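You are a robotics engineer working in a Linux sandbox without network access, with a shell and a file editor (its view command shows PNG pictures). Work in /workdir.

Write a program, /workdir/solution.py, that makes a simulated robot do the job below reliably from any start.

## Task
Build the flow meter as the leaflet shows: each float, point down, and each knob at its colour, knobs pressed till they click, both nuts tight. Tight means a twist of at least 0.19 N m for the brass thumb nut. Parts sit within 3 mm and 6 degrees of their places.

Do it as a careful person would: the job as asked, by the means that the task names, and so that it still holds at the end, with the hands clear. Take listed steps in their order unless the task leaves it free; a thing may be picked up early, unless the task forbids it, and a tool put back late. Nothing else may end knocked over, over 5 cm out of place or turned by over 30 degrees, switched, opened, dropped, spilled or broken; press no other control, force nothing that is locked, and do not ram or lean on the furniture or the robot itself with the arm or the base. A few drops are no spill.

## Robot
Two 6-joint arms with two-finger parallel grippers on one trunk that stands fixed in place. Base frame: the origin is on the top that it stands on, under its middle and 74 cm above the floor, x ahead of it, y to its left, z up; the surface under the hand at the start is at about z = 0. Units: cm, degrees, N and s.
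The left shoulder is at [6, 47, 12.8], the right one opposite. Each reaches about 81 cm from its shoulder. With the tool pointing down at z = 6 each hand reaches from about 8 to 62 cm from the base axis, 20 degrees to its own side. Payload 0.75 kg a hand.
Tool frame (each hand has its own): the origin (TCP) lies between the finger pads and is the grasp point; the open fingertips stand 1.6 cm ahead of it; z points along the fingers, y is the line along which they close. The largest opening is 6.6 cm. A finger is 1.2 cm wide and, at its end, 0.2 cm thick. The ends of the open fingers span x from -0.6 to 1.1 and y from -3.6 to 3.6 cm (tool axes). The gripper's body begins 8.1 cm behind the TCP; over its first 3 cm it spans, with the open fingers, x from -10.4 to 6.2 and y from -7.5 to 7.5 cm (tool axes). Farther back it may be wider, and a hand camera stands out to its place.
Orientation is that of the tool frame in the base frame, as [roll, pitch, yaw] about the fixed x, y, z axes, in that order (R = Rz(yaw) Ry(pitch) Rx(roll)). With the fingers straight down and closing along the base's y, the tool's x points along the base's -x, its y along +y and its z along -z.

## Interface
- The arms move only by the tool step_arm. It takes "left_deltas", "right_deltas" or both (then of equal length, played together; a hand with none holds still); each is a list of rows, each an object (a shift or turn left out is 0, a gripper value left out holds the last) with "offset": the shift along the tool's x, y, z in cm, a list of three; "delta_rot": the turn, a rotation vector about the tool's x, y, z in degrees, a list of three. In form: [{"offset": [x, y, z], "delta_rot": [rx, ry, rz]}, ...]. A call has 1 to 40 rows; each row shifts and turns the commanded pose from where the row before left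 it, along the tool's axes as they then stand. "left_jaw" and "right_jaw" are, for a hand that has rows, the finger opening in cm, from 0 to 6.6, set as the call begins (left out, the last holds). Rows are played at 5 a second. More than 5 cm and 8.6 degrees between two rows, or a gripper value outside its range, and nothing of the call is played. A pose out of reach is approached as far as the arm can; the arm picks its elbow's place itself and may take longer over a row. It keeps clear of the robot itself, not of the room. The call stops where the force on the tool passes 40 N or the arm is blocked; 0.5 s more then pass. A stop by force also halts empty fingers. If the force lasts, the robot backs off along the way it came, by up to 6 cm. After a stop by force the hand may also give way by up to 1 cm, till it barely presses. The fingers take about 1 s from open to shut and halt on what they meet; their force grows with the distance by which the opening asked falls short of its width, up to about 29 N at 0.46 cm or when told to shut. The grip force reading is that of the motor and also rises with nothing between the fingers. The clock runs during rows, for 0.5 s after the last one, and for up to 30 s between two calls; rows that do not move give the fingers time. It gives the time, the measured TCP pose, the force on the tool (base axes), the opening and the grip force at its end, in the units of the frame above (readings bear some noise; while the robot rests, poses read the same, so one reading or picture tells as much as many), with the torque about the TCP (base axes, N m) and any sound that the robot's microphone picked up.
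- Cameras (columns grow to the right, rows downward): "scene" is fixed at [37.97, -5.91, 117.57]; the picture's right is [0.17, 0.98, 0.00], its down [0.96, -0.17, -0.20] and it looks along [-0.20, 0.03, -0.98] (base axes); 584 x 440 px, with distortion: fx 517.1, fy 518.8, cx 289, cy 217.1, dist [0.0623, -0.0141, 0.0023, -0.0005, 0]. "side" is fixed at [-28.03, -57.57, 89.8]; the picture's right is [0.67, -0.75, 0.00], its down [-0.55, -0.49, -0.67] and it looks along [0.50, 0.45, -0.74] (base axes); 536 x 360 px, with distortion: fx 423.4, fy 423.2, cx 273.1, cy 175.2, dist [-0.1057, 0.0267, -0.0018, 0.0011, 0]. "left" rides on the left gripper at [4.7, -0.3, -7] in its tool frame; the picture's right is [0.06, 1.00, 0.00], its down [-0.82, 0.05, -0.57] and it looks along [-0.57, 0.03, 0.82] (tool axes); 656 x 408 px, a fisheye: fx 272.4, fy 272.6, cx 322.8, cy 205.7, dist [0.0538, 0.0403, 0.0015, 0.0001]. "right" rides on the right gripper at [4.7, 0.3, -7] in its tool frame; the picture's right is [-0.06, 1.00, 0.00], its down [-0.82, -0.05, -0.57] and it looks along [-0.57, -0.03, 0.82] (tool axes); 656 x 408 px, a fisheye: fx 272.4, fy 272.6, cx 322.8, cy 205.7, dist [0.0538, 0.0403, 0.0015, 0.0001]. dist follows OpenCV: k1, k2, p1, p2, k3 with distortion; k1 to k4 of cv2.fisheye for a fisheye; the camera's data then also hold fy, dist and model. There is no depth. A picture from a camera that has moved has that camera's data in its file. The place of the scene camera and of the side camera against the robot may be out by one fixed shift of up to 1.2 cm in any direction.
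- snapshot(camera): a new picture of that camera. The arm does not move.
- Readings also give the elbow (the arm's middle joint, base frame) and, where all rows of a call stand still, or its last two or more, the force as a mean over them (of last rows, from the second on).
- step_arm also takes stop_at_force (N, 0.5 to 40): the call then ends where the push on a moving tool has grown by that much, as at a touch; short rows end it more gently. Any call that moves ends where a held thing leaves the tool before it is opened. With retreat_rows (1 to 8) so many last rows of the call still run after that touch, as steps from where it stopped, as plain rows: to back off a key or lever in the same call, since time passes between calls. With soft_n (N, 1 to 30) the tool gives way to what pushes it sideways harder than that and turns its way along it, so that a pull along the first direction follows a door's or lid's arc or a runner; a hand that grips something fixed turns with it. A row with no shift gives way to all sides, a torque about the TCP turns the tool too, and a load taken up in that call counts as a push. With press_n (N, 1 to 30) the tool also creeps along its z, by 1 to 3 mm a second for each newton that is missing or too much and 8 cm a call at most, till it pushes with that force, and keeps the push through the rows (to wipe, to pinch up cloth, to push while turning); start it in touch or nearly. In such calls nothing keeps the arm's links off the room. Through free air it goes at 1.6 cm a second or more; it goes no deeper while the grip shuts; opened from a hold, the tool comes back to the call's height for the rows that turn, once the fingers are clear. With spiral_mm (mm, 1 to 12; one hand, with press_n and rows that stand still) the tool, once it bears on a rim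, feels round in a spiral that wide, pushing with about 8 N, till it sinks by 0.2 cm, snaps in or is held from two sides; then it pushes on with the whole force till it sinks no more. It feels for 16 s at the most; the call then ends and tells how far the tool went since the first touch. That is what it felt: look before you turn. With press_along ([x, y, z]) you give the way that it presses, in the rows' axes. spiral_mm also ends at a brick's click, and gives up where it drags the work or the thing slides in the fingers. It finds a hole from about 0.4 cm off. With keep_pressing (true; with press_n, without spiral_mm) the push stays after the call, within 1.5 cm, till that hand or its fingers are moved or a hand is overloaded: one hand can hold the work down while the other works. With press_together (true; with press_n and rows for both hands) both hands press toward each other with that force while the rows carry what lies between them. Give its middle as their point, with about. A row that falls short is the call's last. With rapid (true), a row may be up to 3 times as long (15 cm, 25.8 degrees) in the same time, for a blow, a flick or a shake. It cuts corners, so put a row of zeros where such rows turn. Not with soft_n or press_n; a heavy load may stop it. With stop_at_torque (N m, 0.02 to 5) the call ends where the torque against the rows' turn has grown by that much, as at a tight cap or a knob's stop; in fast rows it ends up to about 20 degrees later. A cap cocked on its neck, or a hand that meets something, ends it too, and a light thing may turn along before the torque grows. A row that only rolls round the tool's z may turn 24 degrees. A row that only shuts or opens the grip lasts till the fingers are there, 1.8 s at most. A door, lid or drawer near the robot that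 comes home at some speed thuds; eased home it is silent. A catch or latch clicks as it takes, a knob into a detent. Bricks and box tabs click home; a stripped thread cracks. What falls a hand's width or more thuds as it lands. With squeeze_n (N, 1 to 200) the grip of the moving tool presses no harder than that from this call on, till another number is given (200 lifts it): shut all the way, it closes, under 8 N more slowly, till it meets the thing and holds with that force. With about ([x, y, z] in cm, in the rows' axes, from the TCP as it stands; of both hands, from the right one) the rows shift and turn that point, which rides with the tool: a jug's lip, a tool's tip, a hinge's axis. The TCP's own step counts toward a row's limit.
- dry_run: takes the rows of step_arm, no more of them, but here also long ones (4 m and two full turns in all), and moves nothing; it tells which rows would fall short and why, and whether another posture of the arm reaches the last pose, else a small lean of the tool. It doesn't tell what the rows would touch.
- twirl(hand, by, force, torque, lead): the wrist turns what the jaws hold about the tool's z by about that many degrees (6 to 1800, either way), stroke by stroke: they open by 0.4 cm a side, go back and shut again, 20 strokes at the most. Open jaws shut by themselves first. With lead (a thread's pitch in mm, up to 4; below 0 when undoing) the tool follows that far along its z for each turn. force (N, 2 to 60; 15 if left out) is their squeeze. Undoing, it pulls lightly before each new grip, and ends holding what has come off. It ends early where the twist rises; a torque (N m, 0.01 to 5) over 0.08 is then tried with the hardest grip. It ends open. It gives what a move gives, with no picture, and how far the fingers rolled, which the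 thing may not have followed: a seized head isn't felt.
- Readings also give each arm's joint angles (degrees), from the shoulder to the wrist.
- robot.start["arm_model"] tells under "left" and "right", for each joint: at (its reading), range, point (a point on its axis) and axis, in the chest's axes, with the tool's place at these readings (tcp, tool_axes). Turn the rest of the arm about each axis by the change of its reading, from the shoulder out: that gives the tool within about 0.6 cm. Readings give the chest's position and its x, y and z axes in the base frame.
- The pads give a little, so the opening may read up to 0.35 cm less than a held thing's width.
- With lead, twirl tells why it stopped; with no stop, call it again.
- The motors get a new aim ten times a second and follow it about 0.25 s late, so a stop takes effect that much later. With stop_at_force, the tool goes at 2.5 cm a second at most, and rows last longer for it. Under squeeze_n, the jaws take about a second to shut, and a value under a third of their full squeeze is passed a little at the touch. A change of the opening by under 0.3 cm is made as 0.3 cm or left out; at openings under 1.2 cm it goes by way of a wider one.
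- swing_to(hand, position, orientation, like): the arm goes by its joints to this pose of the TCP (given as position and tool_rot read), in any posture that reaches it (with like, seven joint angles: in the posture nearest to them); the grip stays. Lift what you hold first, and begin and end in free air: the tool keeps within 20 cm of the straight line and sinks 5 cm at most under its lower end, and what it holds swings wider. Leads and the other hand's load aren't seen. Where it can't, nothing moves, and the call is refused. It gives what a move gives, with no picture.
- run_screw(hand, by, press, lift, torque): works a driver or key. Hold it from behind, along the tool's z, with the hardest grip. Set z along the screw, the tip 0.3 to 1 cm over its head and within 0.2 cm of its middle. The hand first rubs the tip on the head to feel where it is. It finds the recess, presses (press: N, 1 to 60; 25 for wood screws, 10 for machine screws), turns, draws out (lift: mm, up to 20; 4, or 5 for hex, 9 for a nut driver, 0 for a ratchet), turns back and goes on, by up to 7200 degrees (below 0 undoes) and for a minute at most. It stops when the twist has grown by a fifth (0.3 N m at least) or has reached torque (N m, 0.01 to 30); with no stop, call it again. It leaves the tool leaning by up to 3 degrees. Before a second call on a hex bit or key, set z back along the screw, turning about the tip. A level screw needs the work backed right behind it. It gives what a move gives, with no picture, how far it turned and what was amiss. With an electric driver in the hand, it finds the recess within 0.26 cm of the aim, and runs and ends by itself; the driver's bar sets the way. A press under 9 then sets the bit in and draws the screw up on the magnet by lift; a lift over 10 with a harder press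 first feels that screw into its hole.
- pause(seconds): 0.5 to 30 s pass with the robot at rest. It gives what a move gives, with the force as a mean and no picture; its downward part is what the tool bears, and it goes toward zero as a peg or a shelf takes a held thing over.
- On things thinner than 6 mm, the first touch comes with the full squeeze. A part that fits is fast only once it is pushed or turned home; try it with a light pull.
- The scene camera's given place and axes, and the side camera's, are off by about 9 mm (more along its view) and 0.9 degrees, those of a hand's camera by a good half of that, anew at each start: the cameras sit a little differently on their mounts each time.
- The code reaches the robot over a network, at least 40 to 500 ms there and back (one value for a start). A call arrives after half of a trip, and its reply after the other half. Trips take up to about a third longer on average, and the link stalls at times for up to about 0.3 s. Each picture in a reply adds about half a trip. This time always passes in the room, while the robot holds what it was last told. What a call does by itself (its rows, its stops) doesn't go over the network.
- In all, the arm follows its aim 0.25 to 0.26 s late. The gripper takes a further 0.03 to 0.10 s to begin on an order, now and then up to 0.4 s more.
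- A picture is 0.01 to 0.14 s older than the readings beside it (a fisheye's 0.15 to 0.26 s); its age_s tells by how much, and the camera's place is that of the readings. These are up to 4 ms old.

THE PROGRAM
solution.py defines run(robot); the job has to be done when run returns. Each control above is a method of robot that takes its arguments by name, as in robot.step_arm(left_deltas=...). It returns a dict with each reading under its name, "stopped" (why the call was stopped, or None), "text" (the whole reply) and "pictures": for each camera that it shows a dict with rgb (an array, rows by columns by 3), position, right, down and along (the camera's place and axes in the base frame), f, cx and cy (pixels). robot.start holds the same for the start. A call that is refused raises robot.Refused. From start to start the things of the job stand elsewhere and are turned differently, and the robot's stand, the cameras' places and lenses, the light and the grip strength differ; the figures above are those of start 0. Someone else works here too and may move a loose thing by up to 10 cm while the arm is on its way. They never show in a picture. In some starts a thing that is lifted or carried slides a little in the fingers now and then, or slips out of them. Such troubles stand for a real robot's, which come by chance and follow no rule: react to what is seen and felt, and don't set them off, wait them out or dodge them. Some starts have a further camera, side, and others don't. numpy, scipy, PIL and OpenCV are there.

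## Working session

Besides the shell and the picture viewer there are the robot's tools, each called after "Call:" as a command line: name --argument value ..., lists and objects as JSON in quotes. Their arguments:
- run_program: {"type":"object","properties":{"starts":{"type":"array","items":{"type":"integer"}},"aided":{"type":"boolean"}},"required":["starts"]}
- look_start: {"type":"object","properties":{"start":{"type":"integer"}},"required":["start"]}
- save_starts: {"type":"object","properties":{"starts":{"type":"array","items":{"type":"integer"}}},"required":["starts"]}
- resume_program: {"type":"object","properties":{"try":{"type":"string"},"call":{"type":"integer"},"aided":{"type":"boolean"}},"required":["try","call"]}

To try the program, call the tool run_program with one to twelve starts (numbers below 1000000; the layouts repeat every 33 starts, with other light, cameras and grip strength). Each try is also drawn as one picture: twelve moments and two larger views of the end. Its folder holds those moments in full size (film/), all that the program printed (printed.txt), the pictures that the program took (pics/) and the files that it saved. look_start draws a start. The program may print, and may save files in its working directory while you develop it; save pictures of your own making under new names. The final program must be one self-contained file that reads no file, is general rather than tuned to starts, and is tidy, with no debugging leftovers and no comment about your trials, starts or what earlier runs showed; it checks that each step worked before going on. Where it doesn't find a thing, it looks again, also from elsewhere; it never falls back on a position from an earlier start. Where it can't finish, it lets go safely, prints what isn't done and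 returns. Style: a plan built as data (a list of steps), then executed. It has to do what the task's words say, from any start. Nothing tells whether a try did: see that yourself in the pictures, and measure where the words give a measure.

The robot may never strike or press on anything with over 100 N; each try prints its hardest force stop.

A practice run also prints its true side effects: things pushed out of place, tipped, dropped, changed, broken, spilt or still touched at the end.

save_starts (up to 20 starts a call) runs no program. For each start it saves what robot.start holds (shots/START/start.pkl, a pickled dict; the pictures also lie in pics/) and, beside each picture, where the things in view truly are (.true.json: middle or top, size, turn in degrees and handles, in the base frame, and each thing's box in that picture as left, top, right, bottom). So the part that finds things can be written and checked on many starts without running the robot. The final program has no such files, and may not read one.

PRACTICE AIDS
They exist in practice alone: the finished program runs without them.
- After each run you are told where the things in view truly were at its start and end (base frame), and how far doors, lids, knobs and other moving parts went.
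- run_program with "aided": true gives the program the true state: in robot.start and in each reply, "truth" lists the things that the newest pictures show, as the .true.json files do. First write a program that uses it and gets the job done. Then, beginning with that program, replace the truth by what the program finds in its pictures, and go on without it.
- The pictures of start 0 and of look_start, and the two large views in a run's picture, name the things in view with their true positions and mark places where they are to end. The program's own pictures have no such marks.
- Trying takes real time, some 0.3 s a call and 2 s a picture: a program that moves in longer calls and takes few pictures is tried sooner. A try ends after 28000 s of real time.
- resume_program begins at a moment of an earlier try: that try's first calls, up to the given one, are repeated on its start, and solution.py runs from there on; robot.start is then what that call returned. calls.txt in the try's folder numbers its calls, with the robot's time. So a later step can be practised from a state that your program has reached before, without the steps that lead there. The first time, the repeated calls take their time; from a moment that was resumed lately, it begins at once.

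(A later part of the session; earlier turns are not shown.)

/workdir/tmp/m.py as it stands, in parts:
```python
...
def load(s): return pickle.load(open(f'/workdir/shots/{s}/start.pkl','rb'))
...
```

View /workdir/tmp/d.png

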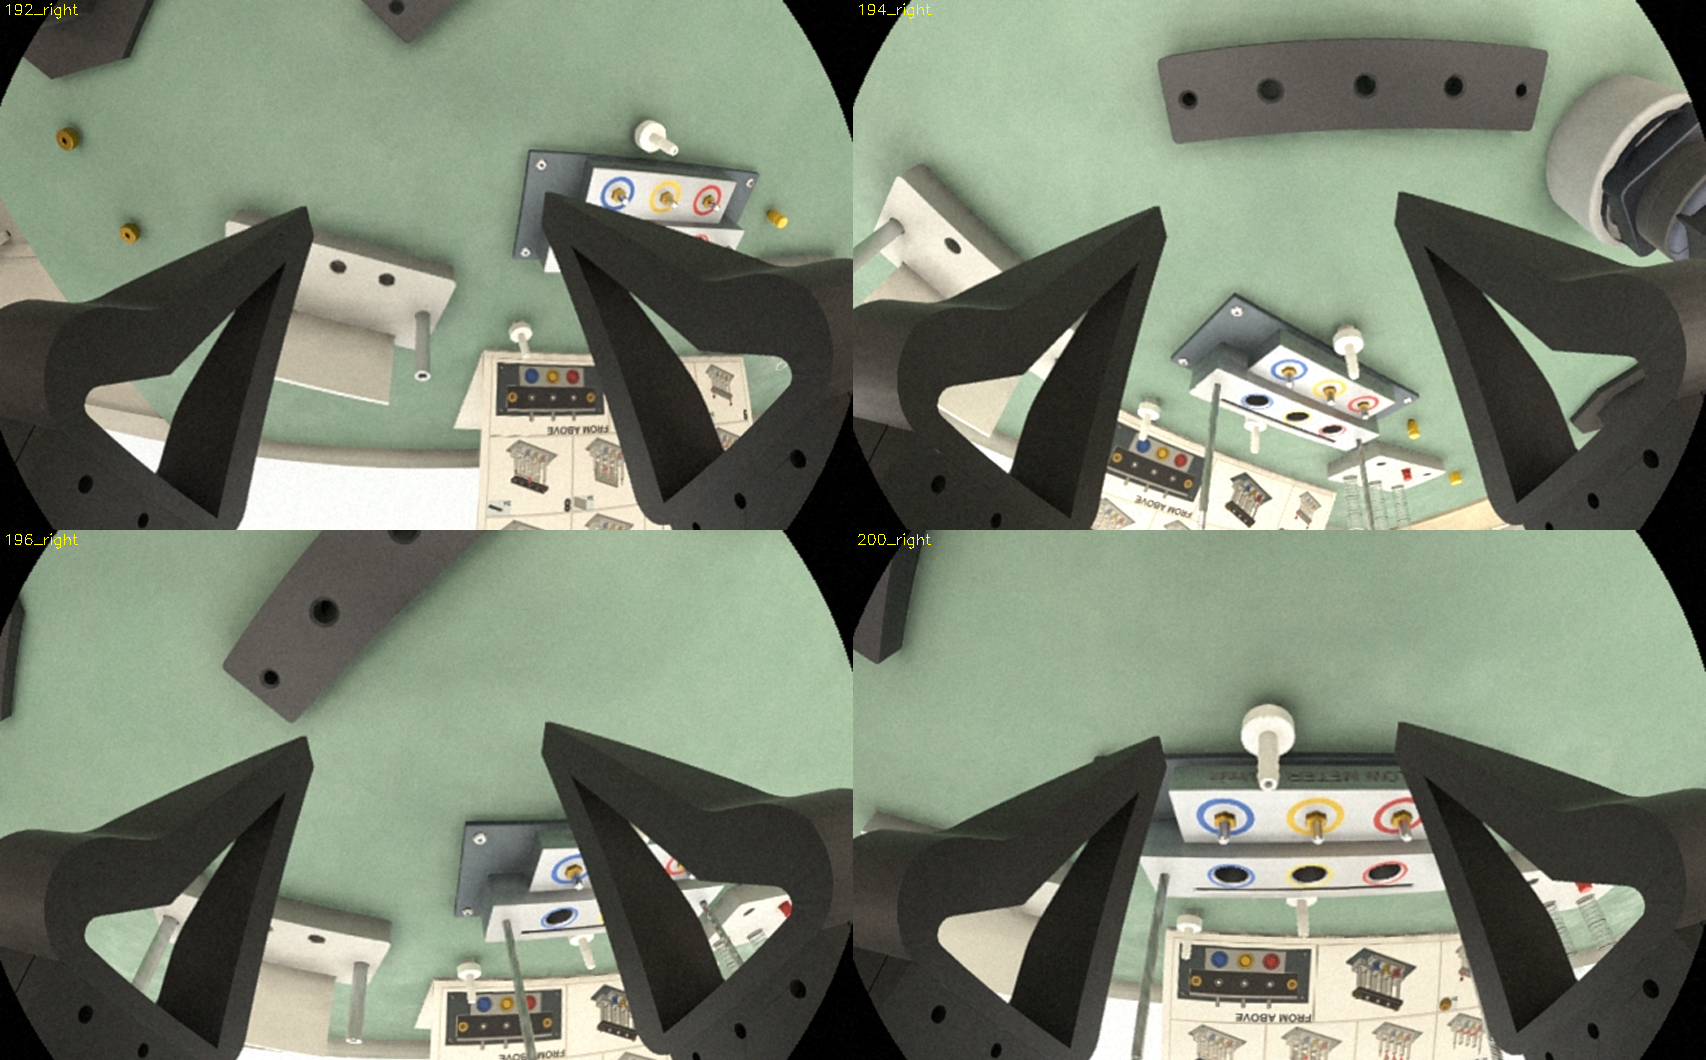

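View /workdir/tmp/e.png

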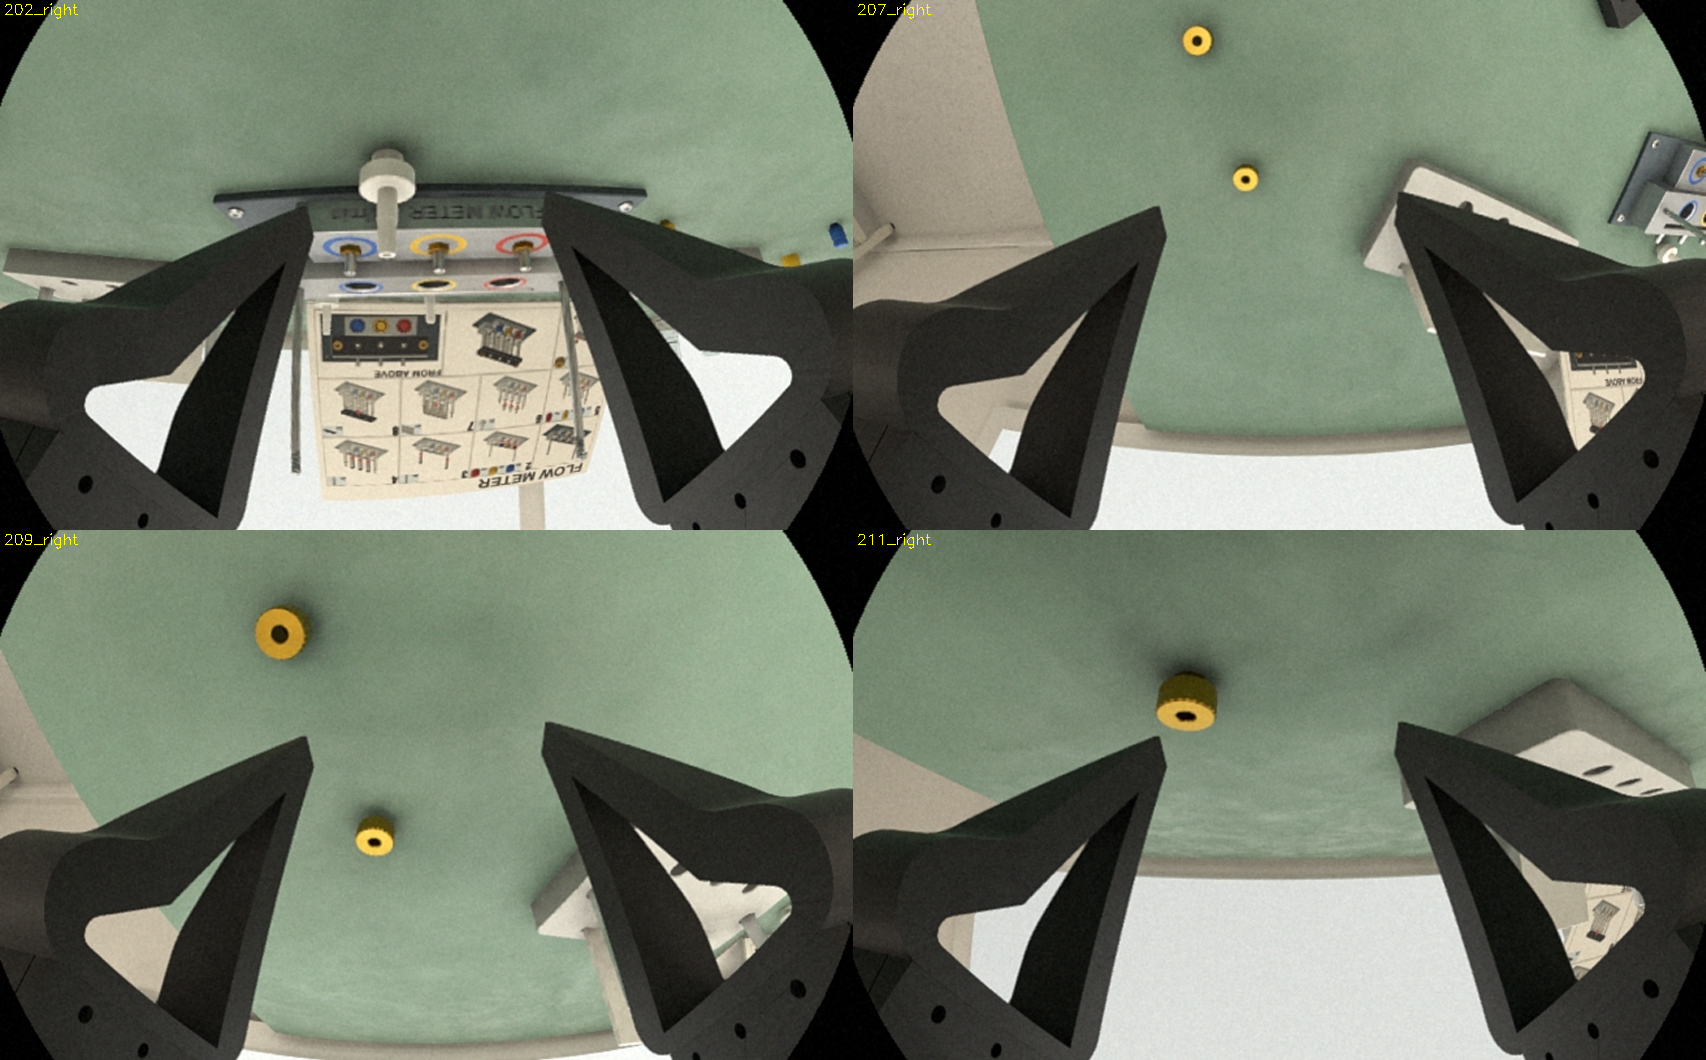

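```bash
cd /workdir; python3 -c "
import pickle,numpy as np
np.set_printoptions(precision=3,suppress=True,linewidth=200)
for s in (0,1,7):
    d=pickle.load(open(f'shots/{s}/start.pkl','rb'))
    for h in ('left','right')[:2 if s==0 else 1]:
        m=d['arm_model'][h]
        print(s,h,d['chest position'],d['chest axes'],d[h+'_position'],d[h+'_tool_rot'],d[h+'_joint angles'])
        print(np.c_[m['at'],m['range'],m['point'],m['axis']]); print(m['tcp'],m['tool_axes'])
print([k for k in d]); print({k:v for k,v in d['pictures']['left'].items() if k!='rgb'})
t=pickle.load(open('tmp/allt.pkl','rb'))
import collections
c=collections.Counter()
for s in t:
    for x in (t[s].values() if isinstance(t[s],dict) else t[s]): c[(x['name'].split()[-1],tuple(x['foot_top_z']),x['tilt'])]+=1
for k in sorted(c): print(k,c[k])
"
```

```text
0 left [-0.0, -0.01, 12.81] [[1.0, 0.0004, 0.0], [-0.0004, 1.0, 0.0], [0.0, 0.0, 1.0]] [28.34, 5.44, 27.54] [178.8, -0.7, 179.6] [61.7, 29.6, 0.0, 37.7, 0.1, 114.1, 61.3]
[[  61.71  -175.     175.       6.      47.      -4.8      0.       0.      -1.   ]
 [  29.64  -104.      70.       6.      47.       0.       0.881    0.474    0.   ]
 [   0.       0.       0.       6.      47.       0.       0.       0.       0.   ]
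 [  37.66     2.     178.      15.48    29.38    23.13     0.881    0.474    0.   ]
 [   0.08  -175.     175.      24.23    13.13    30.85    -0.437    0.812   -0.386]
 [ 114.12  -105.     126.      28.6      5.01    34.71     0.881    0.473   -0.001]
 [  61.28  -175.     175.      28.47     5.23    24.24     0.013   -0.021    1.   ]]
[28.35, 5.43, 14.74] [[-0.9999, 0.0071, 0.0123], [0.0074, 0.9998, 0.0211], [-0.0121, 0.0212, -0.9997]]
0 right [-0.0, -0.01, 12.81] [[1.0, 0.0004, 0.0], [-0.0004, 1.0, 0.0], [0.0, 0.0, 1.0]] [28.79, -20.57, 29.81] [-179.3, -0.7, -179.6] [49.2, 0.2, 0.0, 76.3, 0.1, 104.5, 48.8]
[[  49.18  -175.     175.       6.     -47.      -4.8      0.       0.       1.   ]
 [   0.24  -104.      70.       6.     -47.       0.      -0.757    0.654    0.   ]
 [   0.       0.       0.       6.     -47.       0.       0.       0.       0.   ]
 [  76.28     2.     178.       9.97   -42.4     29.98    -0.757    0.654    0.   ]
 [   0.11  -175.     175.      22.69   -27.68    34.64     0.636    0.736    0.233]
 [ 104.54  -105.     126.      29.04   -20.32    36.98    -0.757    0.653    0.002]
 [  48.8   -175.     175.      28.9    -20.46    26.5     -0.013   -0.013   -1.   ]]
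[28.78, -20.58, 17.0] [[-0.9999, -0.0063, 0.0127], [-0.0064, 0.9999, -0.0125], [-0.0126, -0.0126, -0.9998]]
1 left [0.01, 0.0, 12.8] [[1.0, 0.0004, 0.0], [-0.0004, 1.0, 0.0], [0.0, 0.0, 1.0]] [29.91, 18.86, 27.74] [179.2, -0.8, 179.8] [49.6, 3.6, 0.0, 76.1, 0.1, 101.5, 49.3]
[[  49.6   -175.     175.       6.      47.      -4.8      0.       0.      -1.   ]
 [   3.63  -104.      70.       6.      47.       0.       0.761    0.648    0.   ]
 [   0.       0.       0.       6.      47.       0.       0.       0.       0.   ]
 [  76.1      2.     178.      11.08    41.03    29.57     0.761    0.648    0.   ]
 [   0.11  -175.     175.      23.84    26.04    33.13    -0.638    0.749   -0.178]
 [ 101.48  -105.     126.      30.22    18.55    34.91     0.762    0.648   -0.002]
 [  49.33  -175.     175.      30.06    18.7     24.44     0.015   -0.015    1.   ]]
[29.92, 18.85, 14.94] [[-0.9999, 0.0041, 0.0145], [0.0043, 0.9999, 0.0148], [-0.0145, 0.0149, -0.9998]]
7 left [0.01, 0.01, 12.81] [[1.0, 0.0, 0.0], [0.0, 1.0, 0.0], [0.0, 0.0, 1.0]] [30.12, 18.68, 27.77] [179.1, -0.8, 179.8] [49.6, 4.2, 0.0, 75.4, 0.0, 101.7, 49.3]
[[  49.57  -175.     175.       6.      47.      -4.8      0.       0.      -1.   ]
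 [   4.19  -104.      70.       6.      47.       0.       0.761    0.648    0.   ]
 [   0.       0.       0.       6.      47.       0.       0.       0.       0.   ]
 [  75.36     2.     178.      11.27    40.81    29.49     0.761    0.648    0.   ]
 [   0.    -175.     175.      24.03    25.84    33.12    -0.638    0.749   -0.181]
 [ 101.68  -105.     126.      30.41    18.35    34.93     0.761    0.648    0.   ]
 [  49.32  -175.     175.      30.26    18.52    24.46     0.014   -0.016    1.   ]]
[30.13, 18.68, 14.96] [[-0.9999, 0.0035, 0.0132], [0.0037, 0.9999, 0.0162], [-0.0131, 0.0163, -0.9998]]
['stopped', 'text', 'time_s', 'left_position', 'left_tool_rot', 'left_contact_force', 'left_wrist_torque', 'left_grip_width', 'left_gripper_force', 'left_joint angles', 'left_elbow', 'right_position', 'right_tool_rot', 'right_contact_force', 'right_wrist_torque', 'right_grip_width', 'right_gripper_force', 'right_joint angles', 'right_elbow', 'chest position', 'chest axes', 'pictures', 'arm_model']
{'position': array([25.51, 18.27, 34.78]), 'right': array([-0.057,  0.998,  0.017]), 'down': array([0.825, 0.038, 0.564]), 'along': array([ 0.562,  0.046, -0.826]), 'f': 272.4, 'cx': 322.8, 'cy': 205.7, 'fy': 272.6, 'dist': array([0.054, 0.04 , 0.002, 0.   ]), 'model': 'fisheye', 'age_s': 0.196}
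('bar', (0.0, 1.6), 0) 33
('float', (0.0, 2.2), 0) 75
('float', (0.6, 2.8), 0) 2
('float', (1.5, 3.7), 0) 22
('knob', (0.0, 1.8), 0) 99
('plate', (0.6, 10.0), 0) 33
('sleeve', (0.6, 9.1), 0) 66
('stopper', (-1.0, 2.9), 106) 1
('stopper', (-0.7, 3.9), 68) 1
('stopper', (-0.5, 2.7), 90) 2
('stopper', (-0.2, 2.5), 90) 1
('stopper', (0.0, 4.6), 0) 92
('stopper', (0.6, 5.2), 0) 2
('tube', (0.6, 9.6), 0) 99
```

```bash
cd /workdir; cat runs/007_start0/solution.py; head -30 runs/007_start0/calls.txt; head -50 runs/007_start0/printed.txt
```

```text
import sys; sys.path.insert(0,'/workdir')
from lib0 import *
H=('left','right')
def run(robot):
    g=Rig(robot); rng=np.random.default_rng(1)
    g.go('right',tool([25,-40,24]))
    g.go('left',tool([26,5,19.5])); g.go('right',tool([30,-25,17],0,-20))
    K={h:Kin(robot.start,h) for h in H}; q0={h:K[h].ik(g.cmd[h],K[h].q0) for h in H}
    B={h:g.cmd[h].copy() for h in H}; out={}
    def play(tag,paths):
        kw={}
        for h in H:
            rows=[]
            for G in paths[h]:
                D=inv(g.cmd[h])@G; rows.append({'offset':D[:3,3].tolist(),'delta_rot':logr(D[:3,:3]).tolist()}); g.cmd[h]=G
            kw[h+'_deltas']=rows
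        r=robot.step_arm(**kw)
        for h in H: out.setdefault((tag,h),[]).append((g.cmd[h],{k:v for k,v in r.items() if k.startswith(h)}))
    sh=lambda h,d:T(d)@B[h]
    def back(h):
        q=q0[h]; s=np.sign(K[h].ik(sh(h,[0,0,-1]),q)-q); s[[0,3,5]]=1; return -s*[1.5,2.5,2.5,1.5,1.5,2]
    for i in range(5): 
        d=rng.normal(size=3)*.15; play('up2_n2',{h:[sh(h,d+[0,0,z]) for z in(1,2,2,1,0,0,0)] for h in H})
    for tag,prof in (('j_n2',[.5,1,1,.5,0,0,0]),('j_n8',[.5,1]+list(np.linspace(1,0,9))+[0,0]),('j_ease',[.5,1,1,.7,.45,.27,.14,.06,.02,0,0,0])):
        for i in range(6):
            d=rng.normal(size=3)*.15
            play(tag,{h:[K[h].fk(K[h].ik(sh(h,d),q0[h])+a*back(h)) for a in prof] for h in H})
    for tag,amp in (('dith',[1,-.85,.72,-.6,.5,-.42,.35,-.28,.22,-.16,.1,-.05,0,0]),('dith2',[1,1,-.75,-.75,.55,.55,-.4,-.4,.3,.3,-.2,-.2,.1,.1,0,0])):
        for i in range(6):
            d=rng.normal(size=3)*.15
            play(tag,{h:[K[h].fk(K[h].ik(sh(h,d),q0[h])+0.7*a*back(h)) for a in amp] for h in H})
    play('pre',{h:[K[h].fk(K[h].ik(sh(h,[0,0,2]),q0[h])+a*back(h)) for a in [.5,1]+list(np.linspace(1,0,9))+[0,0]] for h in H})
    for i in range(14): play('desc',{h:[sh(h,[0,0,2-.15*(i+1)])] for h in H})
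    pickle.dump((robot.start['arm_model'],robot.start['chest position'],out),open('log.pkl','wb'))
1 2.2 s step_arm
2 3.9 s step_arm
3 6.0 s step_arm
4 8.0 s step_arm
5 10.1 s step_arm
6 12.1 s step_arm
7 14.2 s step_arm
8 16.2 s step_arm
9 18.3 s step_arm
10 20.4 s step_arm
11 22.5 s step_arm
12 24.6 s step_arm
13 26.7 s step_arm
14 28.8 s step_arm
15 32.1 s step_arm
16 35.4 s step_arm
17 38.7 s step_arm
18 42.0 s step_arm
19 45.3 s step_arm
20 48.6 s step_arm
21 51.7 s step_arm
22 54.8 s step_arm
23 58.0 s step_arm
24 61.1 s step_arm
25 64.2 s step_arm
26 67.3 s step_arm
27 70.9 s step_arm
28 74.4 s step_arm
29 78.0 s step_arm
30 81.6 s step_arm
```

```bash
cd /workdir; cat runs/005_start0/solution.py | tail -12; python3 -c "
import pickle,cv2,numpy as np
st,log=pickle.load(open('runs/005_start0/log.pkl','rb'))
P=[l for l in log if l[0]=='pic'][48:]
ims=[cv2.resize(l[2]['rgb'][:300,130:530,::-1],None,fx=1.1,fy=1.1) for l in P]
cv2.imwrite('tmp/a.png',np.vstack([np.hstack(ims[:4]),np.hstack(ims[4:8])]))
st,log=pickle.load(open('runs/006_start0/log.pkl','rb'))
P=[l for l in log if l[0]=='pic']
ims=[np.uint8(255*(P[i][2]['rgb'][100:,100:560,::-1]/255)**.6) for i in (0,2,3,4,5,10)]
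cv2.imwrite('tmp/b.png',cv2.resize(np.vstack([np.hstack(ims[:3]),np.hstack(ims[3:])]),None,fx=1.25,fy=1.25))
"
```

```text
             ([20,20,20],-45,0,0),([30,20,22],0,0,0),([40,20,22],-60,0,0),([15,25,22],0,0,0),([25,30,22],-45,0,0)]:
            p=[p[0],p[1]*sg,p[2]]
            g.go(h,tool(p,yaw*sg,pitch,roll*sg)); g.snap(h)
        g.go(h,tool([25,40*sg,28]))
    # views of the left gripper
    g.go('left',tool([22,8,26]))
    g.go('right',tool([22,-12,27],90,-50))
    for yaw in (0,-45,-90,-135,45,90):
        g.go('left',tool([22,8,26],yaw)); g.snap('right')
    g.go('left',tool([22,8,26],0),left_jaw=2.0,wait=5); g.snap('right')
    g.go('left',tool([22,8,26],-90),wait=5); g.snap('right')
    g.save()
```

View /workdir/tmp/a.png

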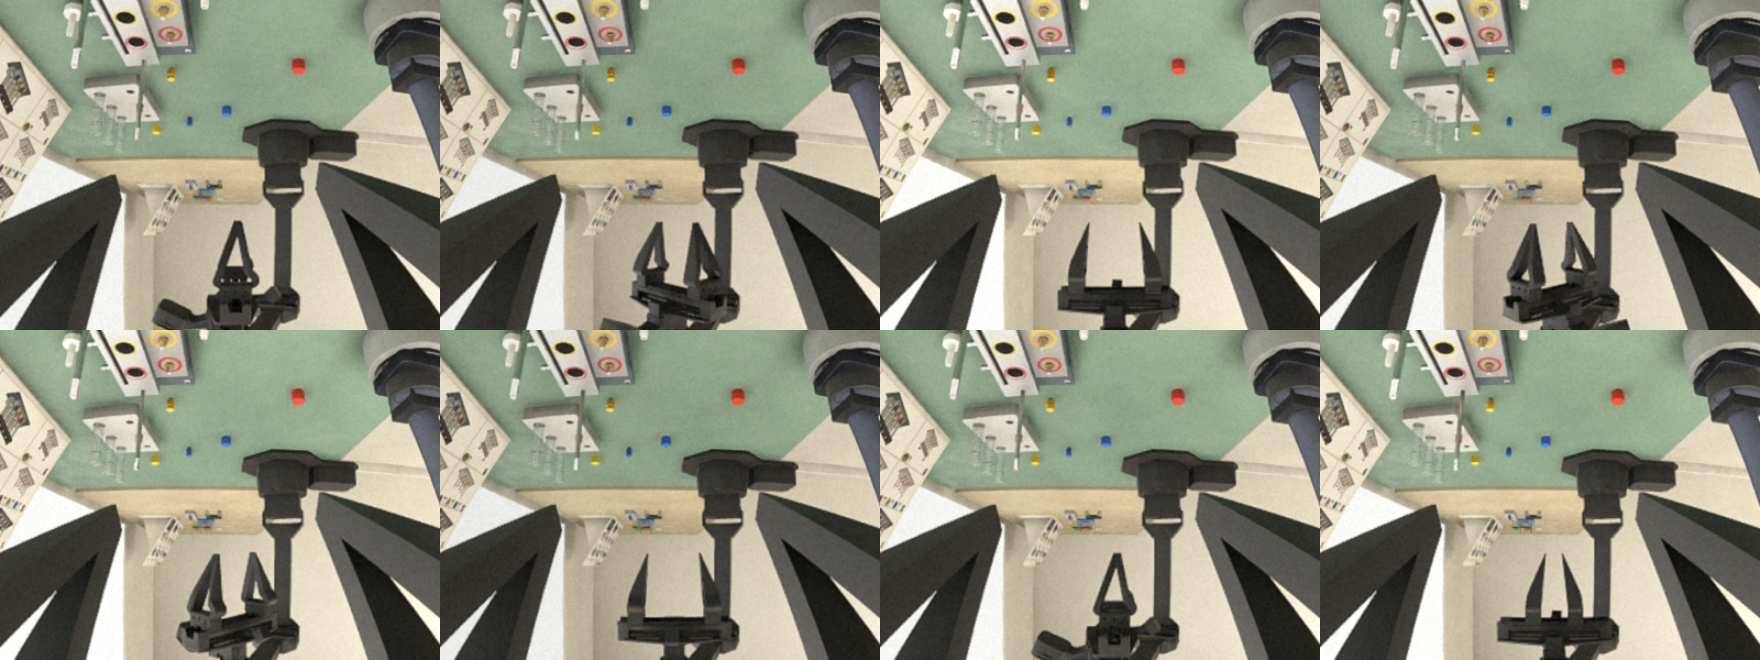

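View /workdir/tmp/b.png

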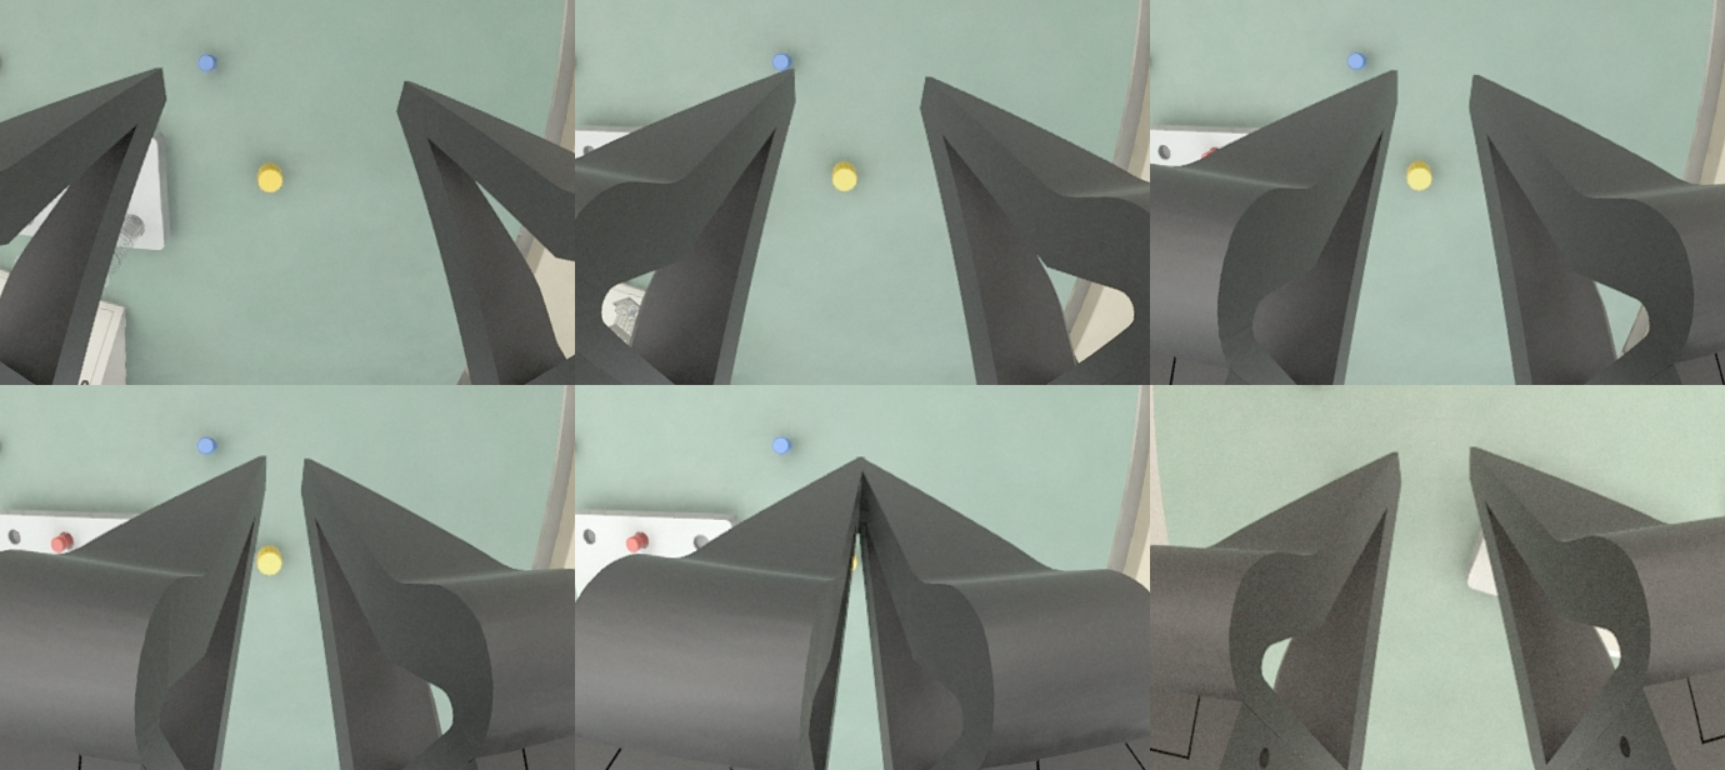

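```bash
mkdir -p /workdir/src && cd /workdir && cat > src/10_geometry.py <<'EOF'
"""Builds the flow meter of the leaflet with two arms and their hand cameras.

Lengths are in cm and angles in degrees. A pose is a 4 x 4 matrix in the base
frame. Every part has its origin in the middle of its foot and its z up.
"""
import itertools
from dataclasses import dataclass, field

import cv2
import numpy as np
from scipy import ndimage
from scipy.spatial.transform import Rotation


class Trouble(Exception):
    """A step did not go as it should; the message tells how."""


# ---------------------------------------------------------------- geometry

X, Y, Z = np.eye(3)
norm = np.linalg.norm


def unit(v):
    return v / (norm(v, axis=-1, keepdims=True) + 1e-12)


def turn(axis, degrees=1.0):
    """Rotation matrices about an axis, or of a rotation vector."""
    v = np.radians(np.asarray(degrees, float)[..., None] * axis)
    return Rotation.from_rotvec(v.reshape(-1, 3)).as_matrix().reshape(v.shape[:-1] + (3, 3))


def turn_of(R):
    """The rotation vectors of rotation matrices."""
    return np.degrees(Rotation.from_matrix(R.reshape(-1, 3, 3)).as_rotvec()).reshape(R.shape[:-1])


def pose(place=(0, 0, 0), R=np.eye(3)):
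    place = np.asarray(place, float)
    M = np.zeros(np.broadcast_shapes(place.shape[:-1], R.shape[:-2]) + (4, 4))
    M[..., :3, :3], M[..., :3, 3], M[..., 3, 3] = R, place, 1
    return M


def inverse(M):
    R = np.swapaxes(M[..., :3, :3], -1, -2)
    return pose(-(R @ M[..., :3, 3:])[..., 0], R)


def apply(M, points):
    """Points (n x 3, or one) carried by one pose or by a stack of poses."""
    points = np.asarray(points, float)
    if points.ndim == 1:
        return M[..., :3, :3] @ points + M[..., :3, 3]
    return points @ np.swapaxes(M[..., :3, :3], -1, -2) + M[..., None, :3, 3]


def twist(six):
    """The pose of a shift and a rotation vector."""
    six = np.asarray(six, float)
    return pose(six[..., :3], turn(six[..., 3:]))


def twist_of(M):
    return np.concatenate([M[..., :3, 3], turn_of(M[..., :3, :3])], -1)


def flat(x, y, z, yaw=0.0):
    """The pose of something that stands upright."""
    return pose((x, y, z), turn(Z, yaw))


def yaw_of(M):
    return np.degrees(np.arctan2(M[..., 1, 0], M[..., 0, 0]))


def tilt_of(M):
    return np.degrees(np.arccos(np.clip(M[..., 2, 2], -1, 1)))


def shifted(M, by):
    return pose(by) @ M


def between(A, B, parts):
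    """Poses on the straight way from A to B, at these parts of it."""
    parts = np.asarray(parts, float)
    R = A[:3, :3] @ turn(turn_of(A[:3, :3].T @ B[:3, :3]), parts)
    return pose(A[:3, 3] + parts[:, None] * (B[:3, 3] - A[:3, 3]), R)


def downward(yaw, lean=0.0):
    """Tool axes with the fingers down, leaning toward the yaw's direction by lean."""
    return turn(Z, yaw) @ turn(Y, 180 - np.asarray(lean, float))


def grid(*axes):
    """All combinations of the values, as one array for each axis."""
    return [a.ravel() for a in np.meshgrid(*axes, indexing="ij")]
EOF
cat > src/20_arm.py <<'EOF'


# ---------------------------------------------------------------- the arms

UPPER_ARM, FOREARM, HAND = np.array([6.0, 0.0, 30.0]), 30.0, 20.0
JOINT_LOW = np.array([-165, -95, 8, -110, 14, -170.0])
JOINT_HIGH = np.array([165, 66, 165, 110, 122, 170.0])
WIDE_OPEN = 6.6


class Arm:
    """One arm with its gripper and camera.

    The joints' readings are off by constant offsets, which the calibration
    finds. joints and pose are the corrected ones, and so are all goals.
    """

    def __init__(self, robot, side):
        self.robot, self.side = robot, side
        start = robot.start
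        self.shoulder = np.add(start["arm_model"][side]["point"][1], start["chest position"])
        self.outward = np.sign(self.shoulder[1])
        self.offsets = np.zeros(6)
        self.read(start)
        self.given_mount = inverse(self.reading) @ camera_pose(start["pictures"][side])
        self.mount = self.given_mount
        self.command = self.reading
        self.jaw = self.opening

    def links(self, q):
        """The elbow's and the wrist's places and the tool's pose at these joint angles."""
        q = np.moveaxis(np.asarray(q, float), -1, 0)
        upper = turn(Z, q[0]) @ turn(Y, q[1])
        fore = upper @ turn(Y, q[2] - 90)
        tool = fore @ turn(X, q[3]) @ turn(Y, q[4]) @ turn(X, q[5]) @ turn(Y, 90)
        elbow = self.shoulder + upper @ UPPER_ARM
        wrist = elbow + FOREARM * fore[..., 0]
        return elbow, wrist, pose(wrist + HAND * tool[..., 2], tool)

    def tool_at(self, q):
        return self.links(q)[2]

    def joints_for(self, tool):
        """Joint angles, elbow up, for tool poses; NaN where the arm is too short."""
        x, y, z = np.moveaxis(tool[..., :3, 3] - HAND * tool[..., :3, 2] - self.shoulder, -1, 0)
        far, upper = np.sqrt(x * x + y * y + z * z), norm(UPPER_ARM)
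        short = far > upper + FOREARM - 0.05
        at_shoulder = np.arccos(np.clip((upper**2 + far**2 - FOREARM**2) / (2 * upper * far), -1, 1))
        at_elbow = np.arccos(np.clip((upper**2 + FOREARM**2 - far**2) / (2 * upper * FOREARM), -1, 1))
        crank = np.arctan2(UPPER_ARM[0], UPPER_ARM[2])
        a, b, c = np.degrees([np.arctan2(y, x), np.arctan2(np.hypot(x, y), z) - at_shoulder - crank,
                              np.pi - at_elbow + crank])
        M = np.swapaxes(turn(Z, a) @ turn(Y, b + c - 90), -1, -2) @ tool[..., :3, :3] @ turn(Y, -90)
        d, e, f = np.degrees([np.arctan2(M[..., 1, 0], -M[..., 2, 0]), np.arccos(np.clip(M[..., 0, 0], -1, 1)),
                              np.arctan2(M[..., 0, 1], M[..., 0, 2])])
        return np.where(short[..., None], np.nan, np.stack([a, b, c, d, e, f], -1))

    def leeway(self, q):
        """How far joint angles are from the nearest end of their range; below 0 out of reach."""
        room = np.minimum(q - JOINT_LOW, JOINT_HIGH - q)
        room[..., 2] -= 14
        return np.nan_to_num(room.min(-1), nan=-99)

    def read(self, reply):
        side = self.side
        R = Rotation.from_euler("xyz", reply[side + "_tool_rot"], degrees=True).as_matrix()
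        self.reading = pose(reply[side + "_position"], R)
        self.opening = reply[side + "_grip_width"]
        self.reply = reply

    @property
    def joints(self):
        return self.joints_for(self.reading) + self.offsets

    @property
    def pose(self):
        return self.tool_at(self.joints)

    @property
    def aim(self):
        """The joint angles that the arm was last told to take."""
        return self.joints_for(self.command) + self.offsets

    def play(self, path, jaw=None, **options):
        """Sends one row for each set of joint angles; gives why the arm stopped short, or None."""
        goals = self.tool_at(np.asarray(path) - self.offsets)
        if jaw is not None:
            self.jaw = options[self.side + "_jaw"] = float(np.clip(jaw, 0, WIDE_OPEN))
        for first in range(0, len(goals), 40):
            poses = np.concatenate([[self.command], goals[first:first + 40]])
            steps = np.round(twist_of(inverse(poses[:-1]) @ poses[1:]), 6)
            rows = [{"offset": s[:3].tolist(), "delta_rot": s[3:].tolist()} for s in steps]
            self.read(self.robot.step_arm(**{self.side + "_deltas": rows}, **options))
            why = self.reply["stopped"] or ("out of reach" if "out of reach" in self.reply["text"] else None)
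            self.command = self.reading if why or "press_n" in options else poses[-1]
            if why:
                return why
        return None


def camera_pose(picture):
    axes = np.array([picture["right"], picture["down"], picture["along"]], float).T
    return pose(picture["position"], Rotation.from_matrix(axes).as_matrix())
EOF
cat > build.py <<'EOF'
import glob,sys
src=''.join(open(f).read() for f in sorted(glob.glob('/workdir/src/*.py')))
open('/workdir/core.py','w').write(src)
if 'final' in sys.argv: open('/workdir/solution.py','w').write(src)
EOF
python3 build.py; cat > solution.py <<'EOF'
import sys,pickle; sys.path.insert(0,'/workdir')
from core import *
def run(robot):
    L,R=Arm(robot,'left'),Arm(robot,'right'); out={}
    def go(a,G,n=14): a.play(np.linspace(a.aim,a.joints_for(G),n)[1:])
    go(R,pose([25,-45,25],downward(0)),20)
    for tag,G in (('far',pose([27,3,21],downward(-40,15))),('near',pose([25,30,16],downward(0)))):
        go(L,G,20); q=L.joints_for(G); log=out[tag]=[]
        def st(qq,n=1):
            L.play([qq]*n); log.append((L.aim,L.joints,L.reply['time_s'],L.reply['left_contact_force']))
        st(q+1.5,3); st(q-1.5,3)
        for d in list(np.arange(-1.5,1.51,.1))+[1.5]*4+list(np.arange(1.5,-1.51,-.1))+[-1.5]*4: st(q+d)
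        for d in list(np.arange(-1.5,1.51,.3))+list(np.arange(1.5,-1.51,-.3)): st(q+d)
        for i in range(3): L.read(robot.pause(seconds=5)); log.append((L.aim,L.joints,L.reply['time_s'],L.reply['left_contact_force']))
    pickle.dump(out,open('log.pkl','wb'))
EOF
python3 -c "
from core import *
import pickle
class R: pass
r=R(); r.start=pickle.load(open('shots/0/start.pkl','rb'))
for s in ('left','right'):
    a=Arm(r,s); print(a.joints.round(2),r.start[s+'_joint angles'],np.abs(a.pose-a.reading).max(),twist_of(a.mount).round(2))
print(downward(0),downward(0,30)[:,2])
"
```

```text
[-6.1720e+01  2.9440e+01  3.7920e+01 -4.0000e-02  1.1403e+02 -6.1330e+01] [61.7, 29.6, 0.0, 37.7, 0.1, 114.1, 61.3] 7.105427357601002e-15 [  4.72  -0.33  -6.95 -28.08 -26.43  83.55]
[4.9200e+01 1.6000e-01 7.6320e+01 7.0000e-02 1.0451e+02 4.8810e+01] [49.2, 0.2, 0.0, 76.3, 0.1, 104.5, 48.8] 1.7763568394002505e-14 [  4.81   0.2   -6.89 -26.82 -28.53  90.16]
[[-1.0000000e+00  0.0000000e+00  1.2246468e-16]
 [ 0.0000000e+00  1.0000000e+00  0.0000000e+00]
 [-1.2246468e-16  0.0000000e+00 -1.0000000e+00]] [ 0.5        0.        -0.8660254]
```

Call:
run_program --starts '[0,1]'

```text
start 0: the program crashed; ended at 10 s after 4 calls; force stops 0; side effects: none; picture: runs/008_start0/film.png
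truly, at the start (base frame, cm): flow tube middle [42.6, 31.1, 5.1], turned -87.0 degrees; red float middle [37.0, 25.4, 2.6], turned -87.0 degrees; outlet stopper middle [44.4, -9.7, 2.3], turned -124.0 degrees; flow tube middle [42.8, 25.6, 5.1], turned -87.0 degrees; yellow float middle [29.6, 16.3, 1.1], turned 28.0 degrees; outlet stopper middle [38.6, 0.1, 2.3], turned 101.0 degrees; flow tube middle [43.1, 20.1, 5.1], turned -87.0 degrees; blue float middle [28.8, 37.0, 1.1], turned -122.0 degrees; outlet stopper middle [23.2, -2.4, 2.3], turned 104.0 degrees; spacer sleeve middle [41.0, -19.9, 4.9], turned -109.0 degrees; spacer sleeve middle [35.4, -36.6, 4.9], turned -109.0 degrees; backing plate middle [41.8, -29.5, 5.3], turned -109.0 degrees; head bar middle [9.6, -15.2, 0.8], turned 134.0 degrees; red valve knob middle [10.0, 13.8, 0.9], turned 45.0 degrees; yellow valve knob middle [37.6, 42.5, 0.9], turned -62.0 degrees; blue valve knob middle [20.6, 31.7, 0.9], turned 165.0 degrees
truly, at the end (base frame, cm): flow tube middle [42.6, 31.1, 5.1], turned -87.0 degrees; red float middle [37.0, 25.4, 2.6], turned -87.0 degrees; outlet stopper middle [44.4, -9.7, 2.3], turned -124.0 degrees; flow tube middle [42.8, 25.6, 5.1], turned -87.0 degrees; yellow float middle [29.6, 16.3, 1.1], turned 28.0 degrees; outlet stopper middle [38.6, 0.1, 2.3], turned 101.0 degrees; flow tube middle [43.1, 20.1, 5.1], turned -87.0 degrees; blue float middle [28.8, 37.0, 1.1], turned -122.0 degrees; outlet stopper middle [23.2, -2.4, 2.3], turned 104.0 degrees; spacer sleeve middle [41.0, -19.9, 4.9], turned -109.0 degrees; spacer sleeve middle [35.4, -36.6, 4.9], turned -109.0 degrees; backing plate middle [41.8, -29.5, 5.3], turned -109.0 degrees; head bar middle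 [9.6, -15.2, 0.8], turned 134.0 degrees; red valve knob middle [10.0, 13.8, 0.9], turned 45.0 degrees; yellow valve knob middle [37.6, 42.5, 0.9], turned -62.0 degrees; blue valve knob middle [20.6, 31.7, 0.9], turned 165.0 degrees
Traceback (most recent call last):
  File "solution.py", line 11, in run
    st(q+1.5,3); st(q-1.5,3)
                 ~~^^^^^^^^^
  File "solution.py", line 10, in st
    L.play([qq]*n); log.append((L.aim,L.joints,L.reply['time_s'],L.reply['left_contact_force']))
    ~~~~~~^^^^^^^^
  File "/workdir/core.py", line 194, in play
    self.read(self.robot.step_arm(**{self.side + "_deltas": rows}, **options))
              ~~~~~~~~~~~~~~~~~~~^^^^^^^^^^^^^^^^^^^^^^^^^^^^^^^^^^^^^^^^^^^^
Refused: row 1 steps farther than a row can; nothing moved

start 1: the program crashed; ended at 11 s after 4 calls; force stops 0; side effects: none; picture: runs/008_start1/film.png
truly, at the start (base frame, cm): flow tube middle [40.1, 39.2, 5.1], turned -93.0 degrees; red float middle [34.0, 34.0, 2.6], turned -93.0 degrees; outlet stopper middle [43.3, -12.6, 2.3], turned 5.0 degrees; flow tube middle [39.8, 33.7, 5.1], turned -93.0 degrees; yellow float middle [32.9, 22.6, 1.1], turned 107.0 degrees; outlet stopper middle [19.1, -33.0, 2.3], turned -70.0 degrees; flow tube middle [39.6, 28.2, 5.1], turned -93.0 degrees; blue float middle [31.4, 38.2, 1.1], turned -73.0 degrees; outlet stopper middle [16.4, -12.3, 2.3], turned -49.0 degrees; spacer sleeve middle [33.0, -12.3, 4.9], turned -84.0 degrees; spacer sleeve middle [34.7, -29.8, 4.9], turned -84.0 degrees; backing plate middle [37.7, -20.7, 5.3], turned -84.0 degrees; head bar middle [23.3, -10.6, 0.8], turned -86.0 degrees; red valve knob middle [12.6, 12.5, 0.9], turned -51.0 degrees; yellow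 valve knob middle [24.4, 49.7, 0.9], turned 32.0 degrees; blue valve knob middle [21.2, 32.3, 0.9], turned -152.0 degrees
truly, at the end (base frame, cm): flow tube middle [40.1, 39.2, 5.1], turned -93.0 degrees; red float middle [34.0, 34.0, 2.6], turned -93.0 degrees; outlet stopper middle [43.3, -12.6, 2.3], turned 5.0 degrees; flow tube middle [39.8, 33.7, 5.1], turned -93.0 degrees; yellow float middle [32.9, 22.6, 1.1], turned 107.0 degrees; outlet stopper middle [19.1, -33.0, 2.3], turned -70.0 degrees; flow tube middle [39.6, 28.2, 5.1], turned -93.0 degrees; blue float middle [31.4, 38.2, 1.1], turned -73.0 degrees; outlet stopper middle [16.4, -12.3, 2.3], turned -49.0 degrees; spacer sleeve middle [33.0, -12.3, 4.9], turned -84.0 degrees; spacer sleeve middle [34.7, -29.8, 4.9], turned -84.0 degrees; backing plate middle [37.7, -20.7, 5.3], turned -84.0 degrees; head bar middle [23.3, -10.6, 0.8], turned -86.0 degrees; red valve knob middle [12.6, 12.5, 0.9], turned -51.0 degrees; yellow valve knob middle [24.4, 49.7, 0.9], turned 32.0 degrees; blue valve knob middle [21.2, 32.3, 0.9], turned -152.0 degrees
Traceback (most recent call last):
  File "solution.py", line 11, in run
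    st(q+1.5,3); st(q-1.5,3)
                 ~~^^^^^^^^^
  File "solution.py", line 10, in st
    L.play([qq]*n); log.append((L.aim,L.joints,L.reply['time_s'],L.reply['left_contact_force']))
    ~~~~~~^^^^^^^^
  File "/workdir/core.py", line 194, in play
    self.read(self.robot.step_arm(**{self.side + "_deltas": rows}, **options))
              ~~~~~~~~~~~~~~~~~~~^^^^^^^^^^^^^^^^^^^^^^^^^^^^^^^^^^^^^^^^^^^^
Refused: row 1 steps farther than a row can; nothing moved
```

```bash
cd /workdir && python3 - <<'EOF'
s=open('src/20_arm.py').read()
s=s.replace("JOINT_LOW = np.array([-165, -95, 8, -110, 14, -170.0])","JOINT_LOW = np.array([-165, -95, 22, -110, 14, -170.0])")
s=s.replace("""        room = np.minimum(q - JOINT_LOW, JOINT_HIGH - q)
        room[..., 2] -= 14
        return np.nan_to_num(room.min(-1), nan=-99)
""","""        return np.nan_to_num(np.minimum(q - JOINT_LOW, JOINT_HIGH - q).min(-1), nan=-99)
""")
s=s.replace('''    def play(self, path, jaw=None, **options):
        """Sends one row for each set of joint angles; gives why the arm stopped short, or None."""
        goals = self.tool_at(np.asarray(path) - self.offsets)
''','''    def divide(self, path, step, angle):
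        """The path from its first set of joint angles on, in legs of at most this step and angle."""
        path = np.asarray(path)
        poses = self.tool_at(path)
        moves = twist_of(inverse(poses[:-1]) @ poses[1:])
        size = np.max([norm(moves[:, :3], axis=1) / step, norm(moves[:, 3:], axis=1) / angle,
                       np.abs(np.diff(path, axis=0)).max(1) / angle], 0)
        return np.concatenate([np.linspace(a, b, int(n) + 2)[1:] for a, b, n in zip(path, path[1:], size)])

    def play(self, path, jaw=None, **options):
        """Sends a row or more for each set of joint angles; gives why the arm stopped short, or None."""
        goals = self.tool_at(self.divide([self.aim, *path], 3.0, 6.0) - self.offsets)
''')
open('src/20_arm.py','w').write(s)
EOF
python3 build.py
```

```text
(no output)
```

Call:
run_program --starts '[1]'

```text
start 1: the program ran to its end; ended at 234 s after 197 calls; force stops 0; side effects: none; picture: runs/009_start1/film.png
truly, at the start (base frame, cm): flow tube middle [40.1, 39.2, 5.1], turned -93.0 degrees; red float middle [34.0, 34.0, 2.6], turned -93.0 degrees; outlet stopper middle [43.3, -12.6, 2.3], turned 5.0 degrees; flow tube middle [39.8, 33.7, 5.1], turned -93.0 degrees; yellow float middle [32.9, 22.6, 1.1], turned 107.0 degrees; outlet stopper middle [19.1, -33.0, 2.3], turned -70.0 degrees; flow tube middle [39.6, 28.2, 5.1], turned -93.0 degrees; blue float middle [31.4, 38.2, 1.1], turned -73.0 degrees; outlet stopper middle [16.4, -12.3, 2.3], turned -49.0 degrees; spacer sleeve middle [33.0, -12.3, 4.9], turned -84.0 degrees; spacer sleeve middle [34.7, -29.8, 4.9], turned -84.0 degrees; backing plate middle [37.7, -20.7, 5.3], turned -84.0 degrees; head bar middle [23.3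, -10.6, 0.8], turned -86.0 degrees; red valve knob middle [12.6, 12.5, 0.9], turned -51.0 degrees; yellow valve knob middle [24.4, 49.7, 0.9], turned 32.0 degrees; blue valve knob middle [21.2, 32.3, 0.9], turned -152.0 degrees
truly, at the end (base frame, cm): flow tube middle [40.1, 39.2, 5.1], turned -93.0 degrees; red float middle [34.0, 34.0, 2.6], turned -93.0 degrees; outlet stopper middle [43.3, -12.6, 2.3], turned 5.0 degrees; flow tube middle [39.8, 33.7, 5.1], turned -93.0 degrees; yellow float middle [32.9, 22.6, 1.1], turned 107.0 degrees; outlet stopper middle [19.1, -33.0, 2.3], turned -70.0 degrees; flow tube middle [39.6, 28.2, 5.1], turned -93.0 degrees; blue float middle [31.4, 38.2, 1.1], turned -73.0 degrees; outlet stopper middle [16.4, -12.3, 2.3], turned -49.0 degrees; spacer sleeve middle [33.0, -12.3, 4.9], turned -84.0 degrees; spacer sleeve middle [34.7, -29.8, 4.9], turned -84.0 degrees; backing plate middle [37.7, -20.7, 5.3], turned -84.0 degrees; head bar middle [23.3, -10.6, 0.8], turned -86.0 degrees; red valve knob middle [12.6, 12.5, 0.9], turned -51.0 degrees; yellow valve knob middle [24.4, 49.7, 0.9], turned 32.0 degrees; blue valve knob middle [21.2, 32.3, 0.9], turned -152.0 degrees
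```

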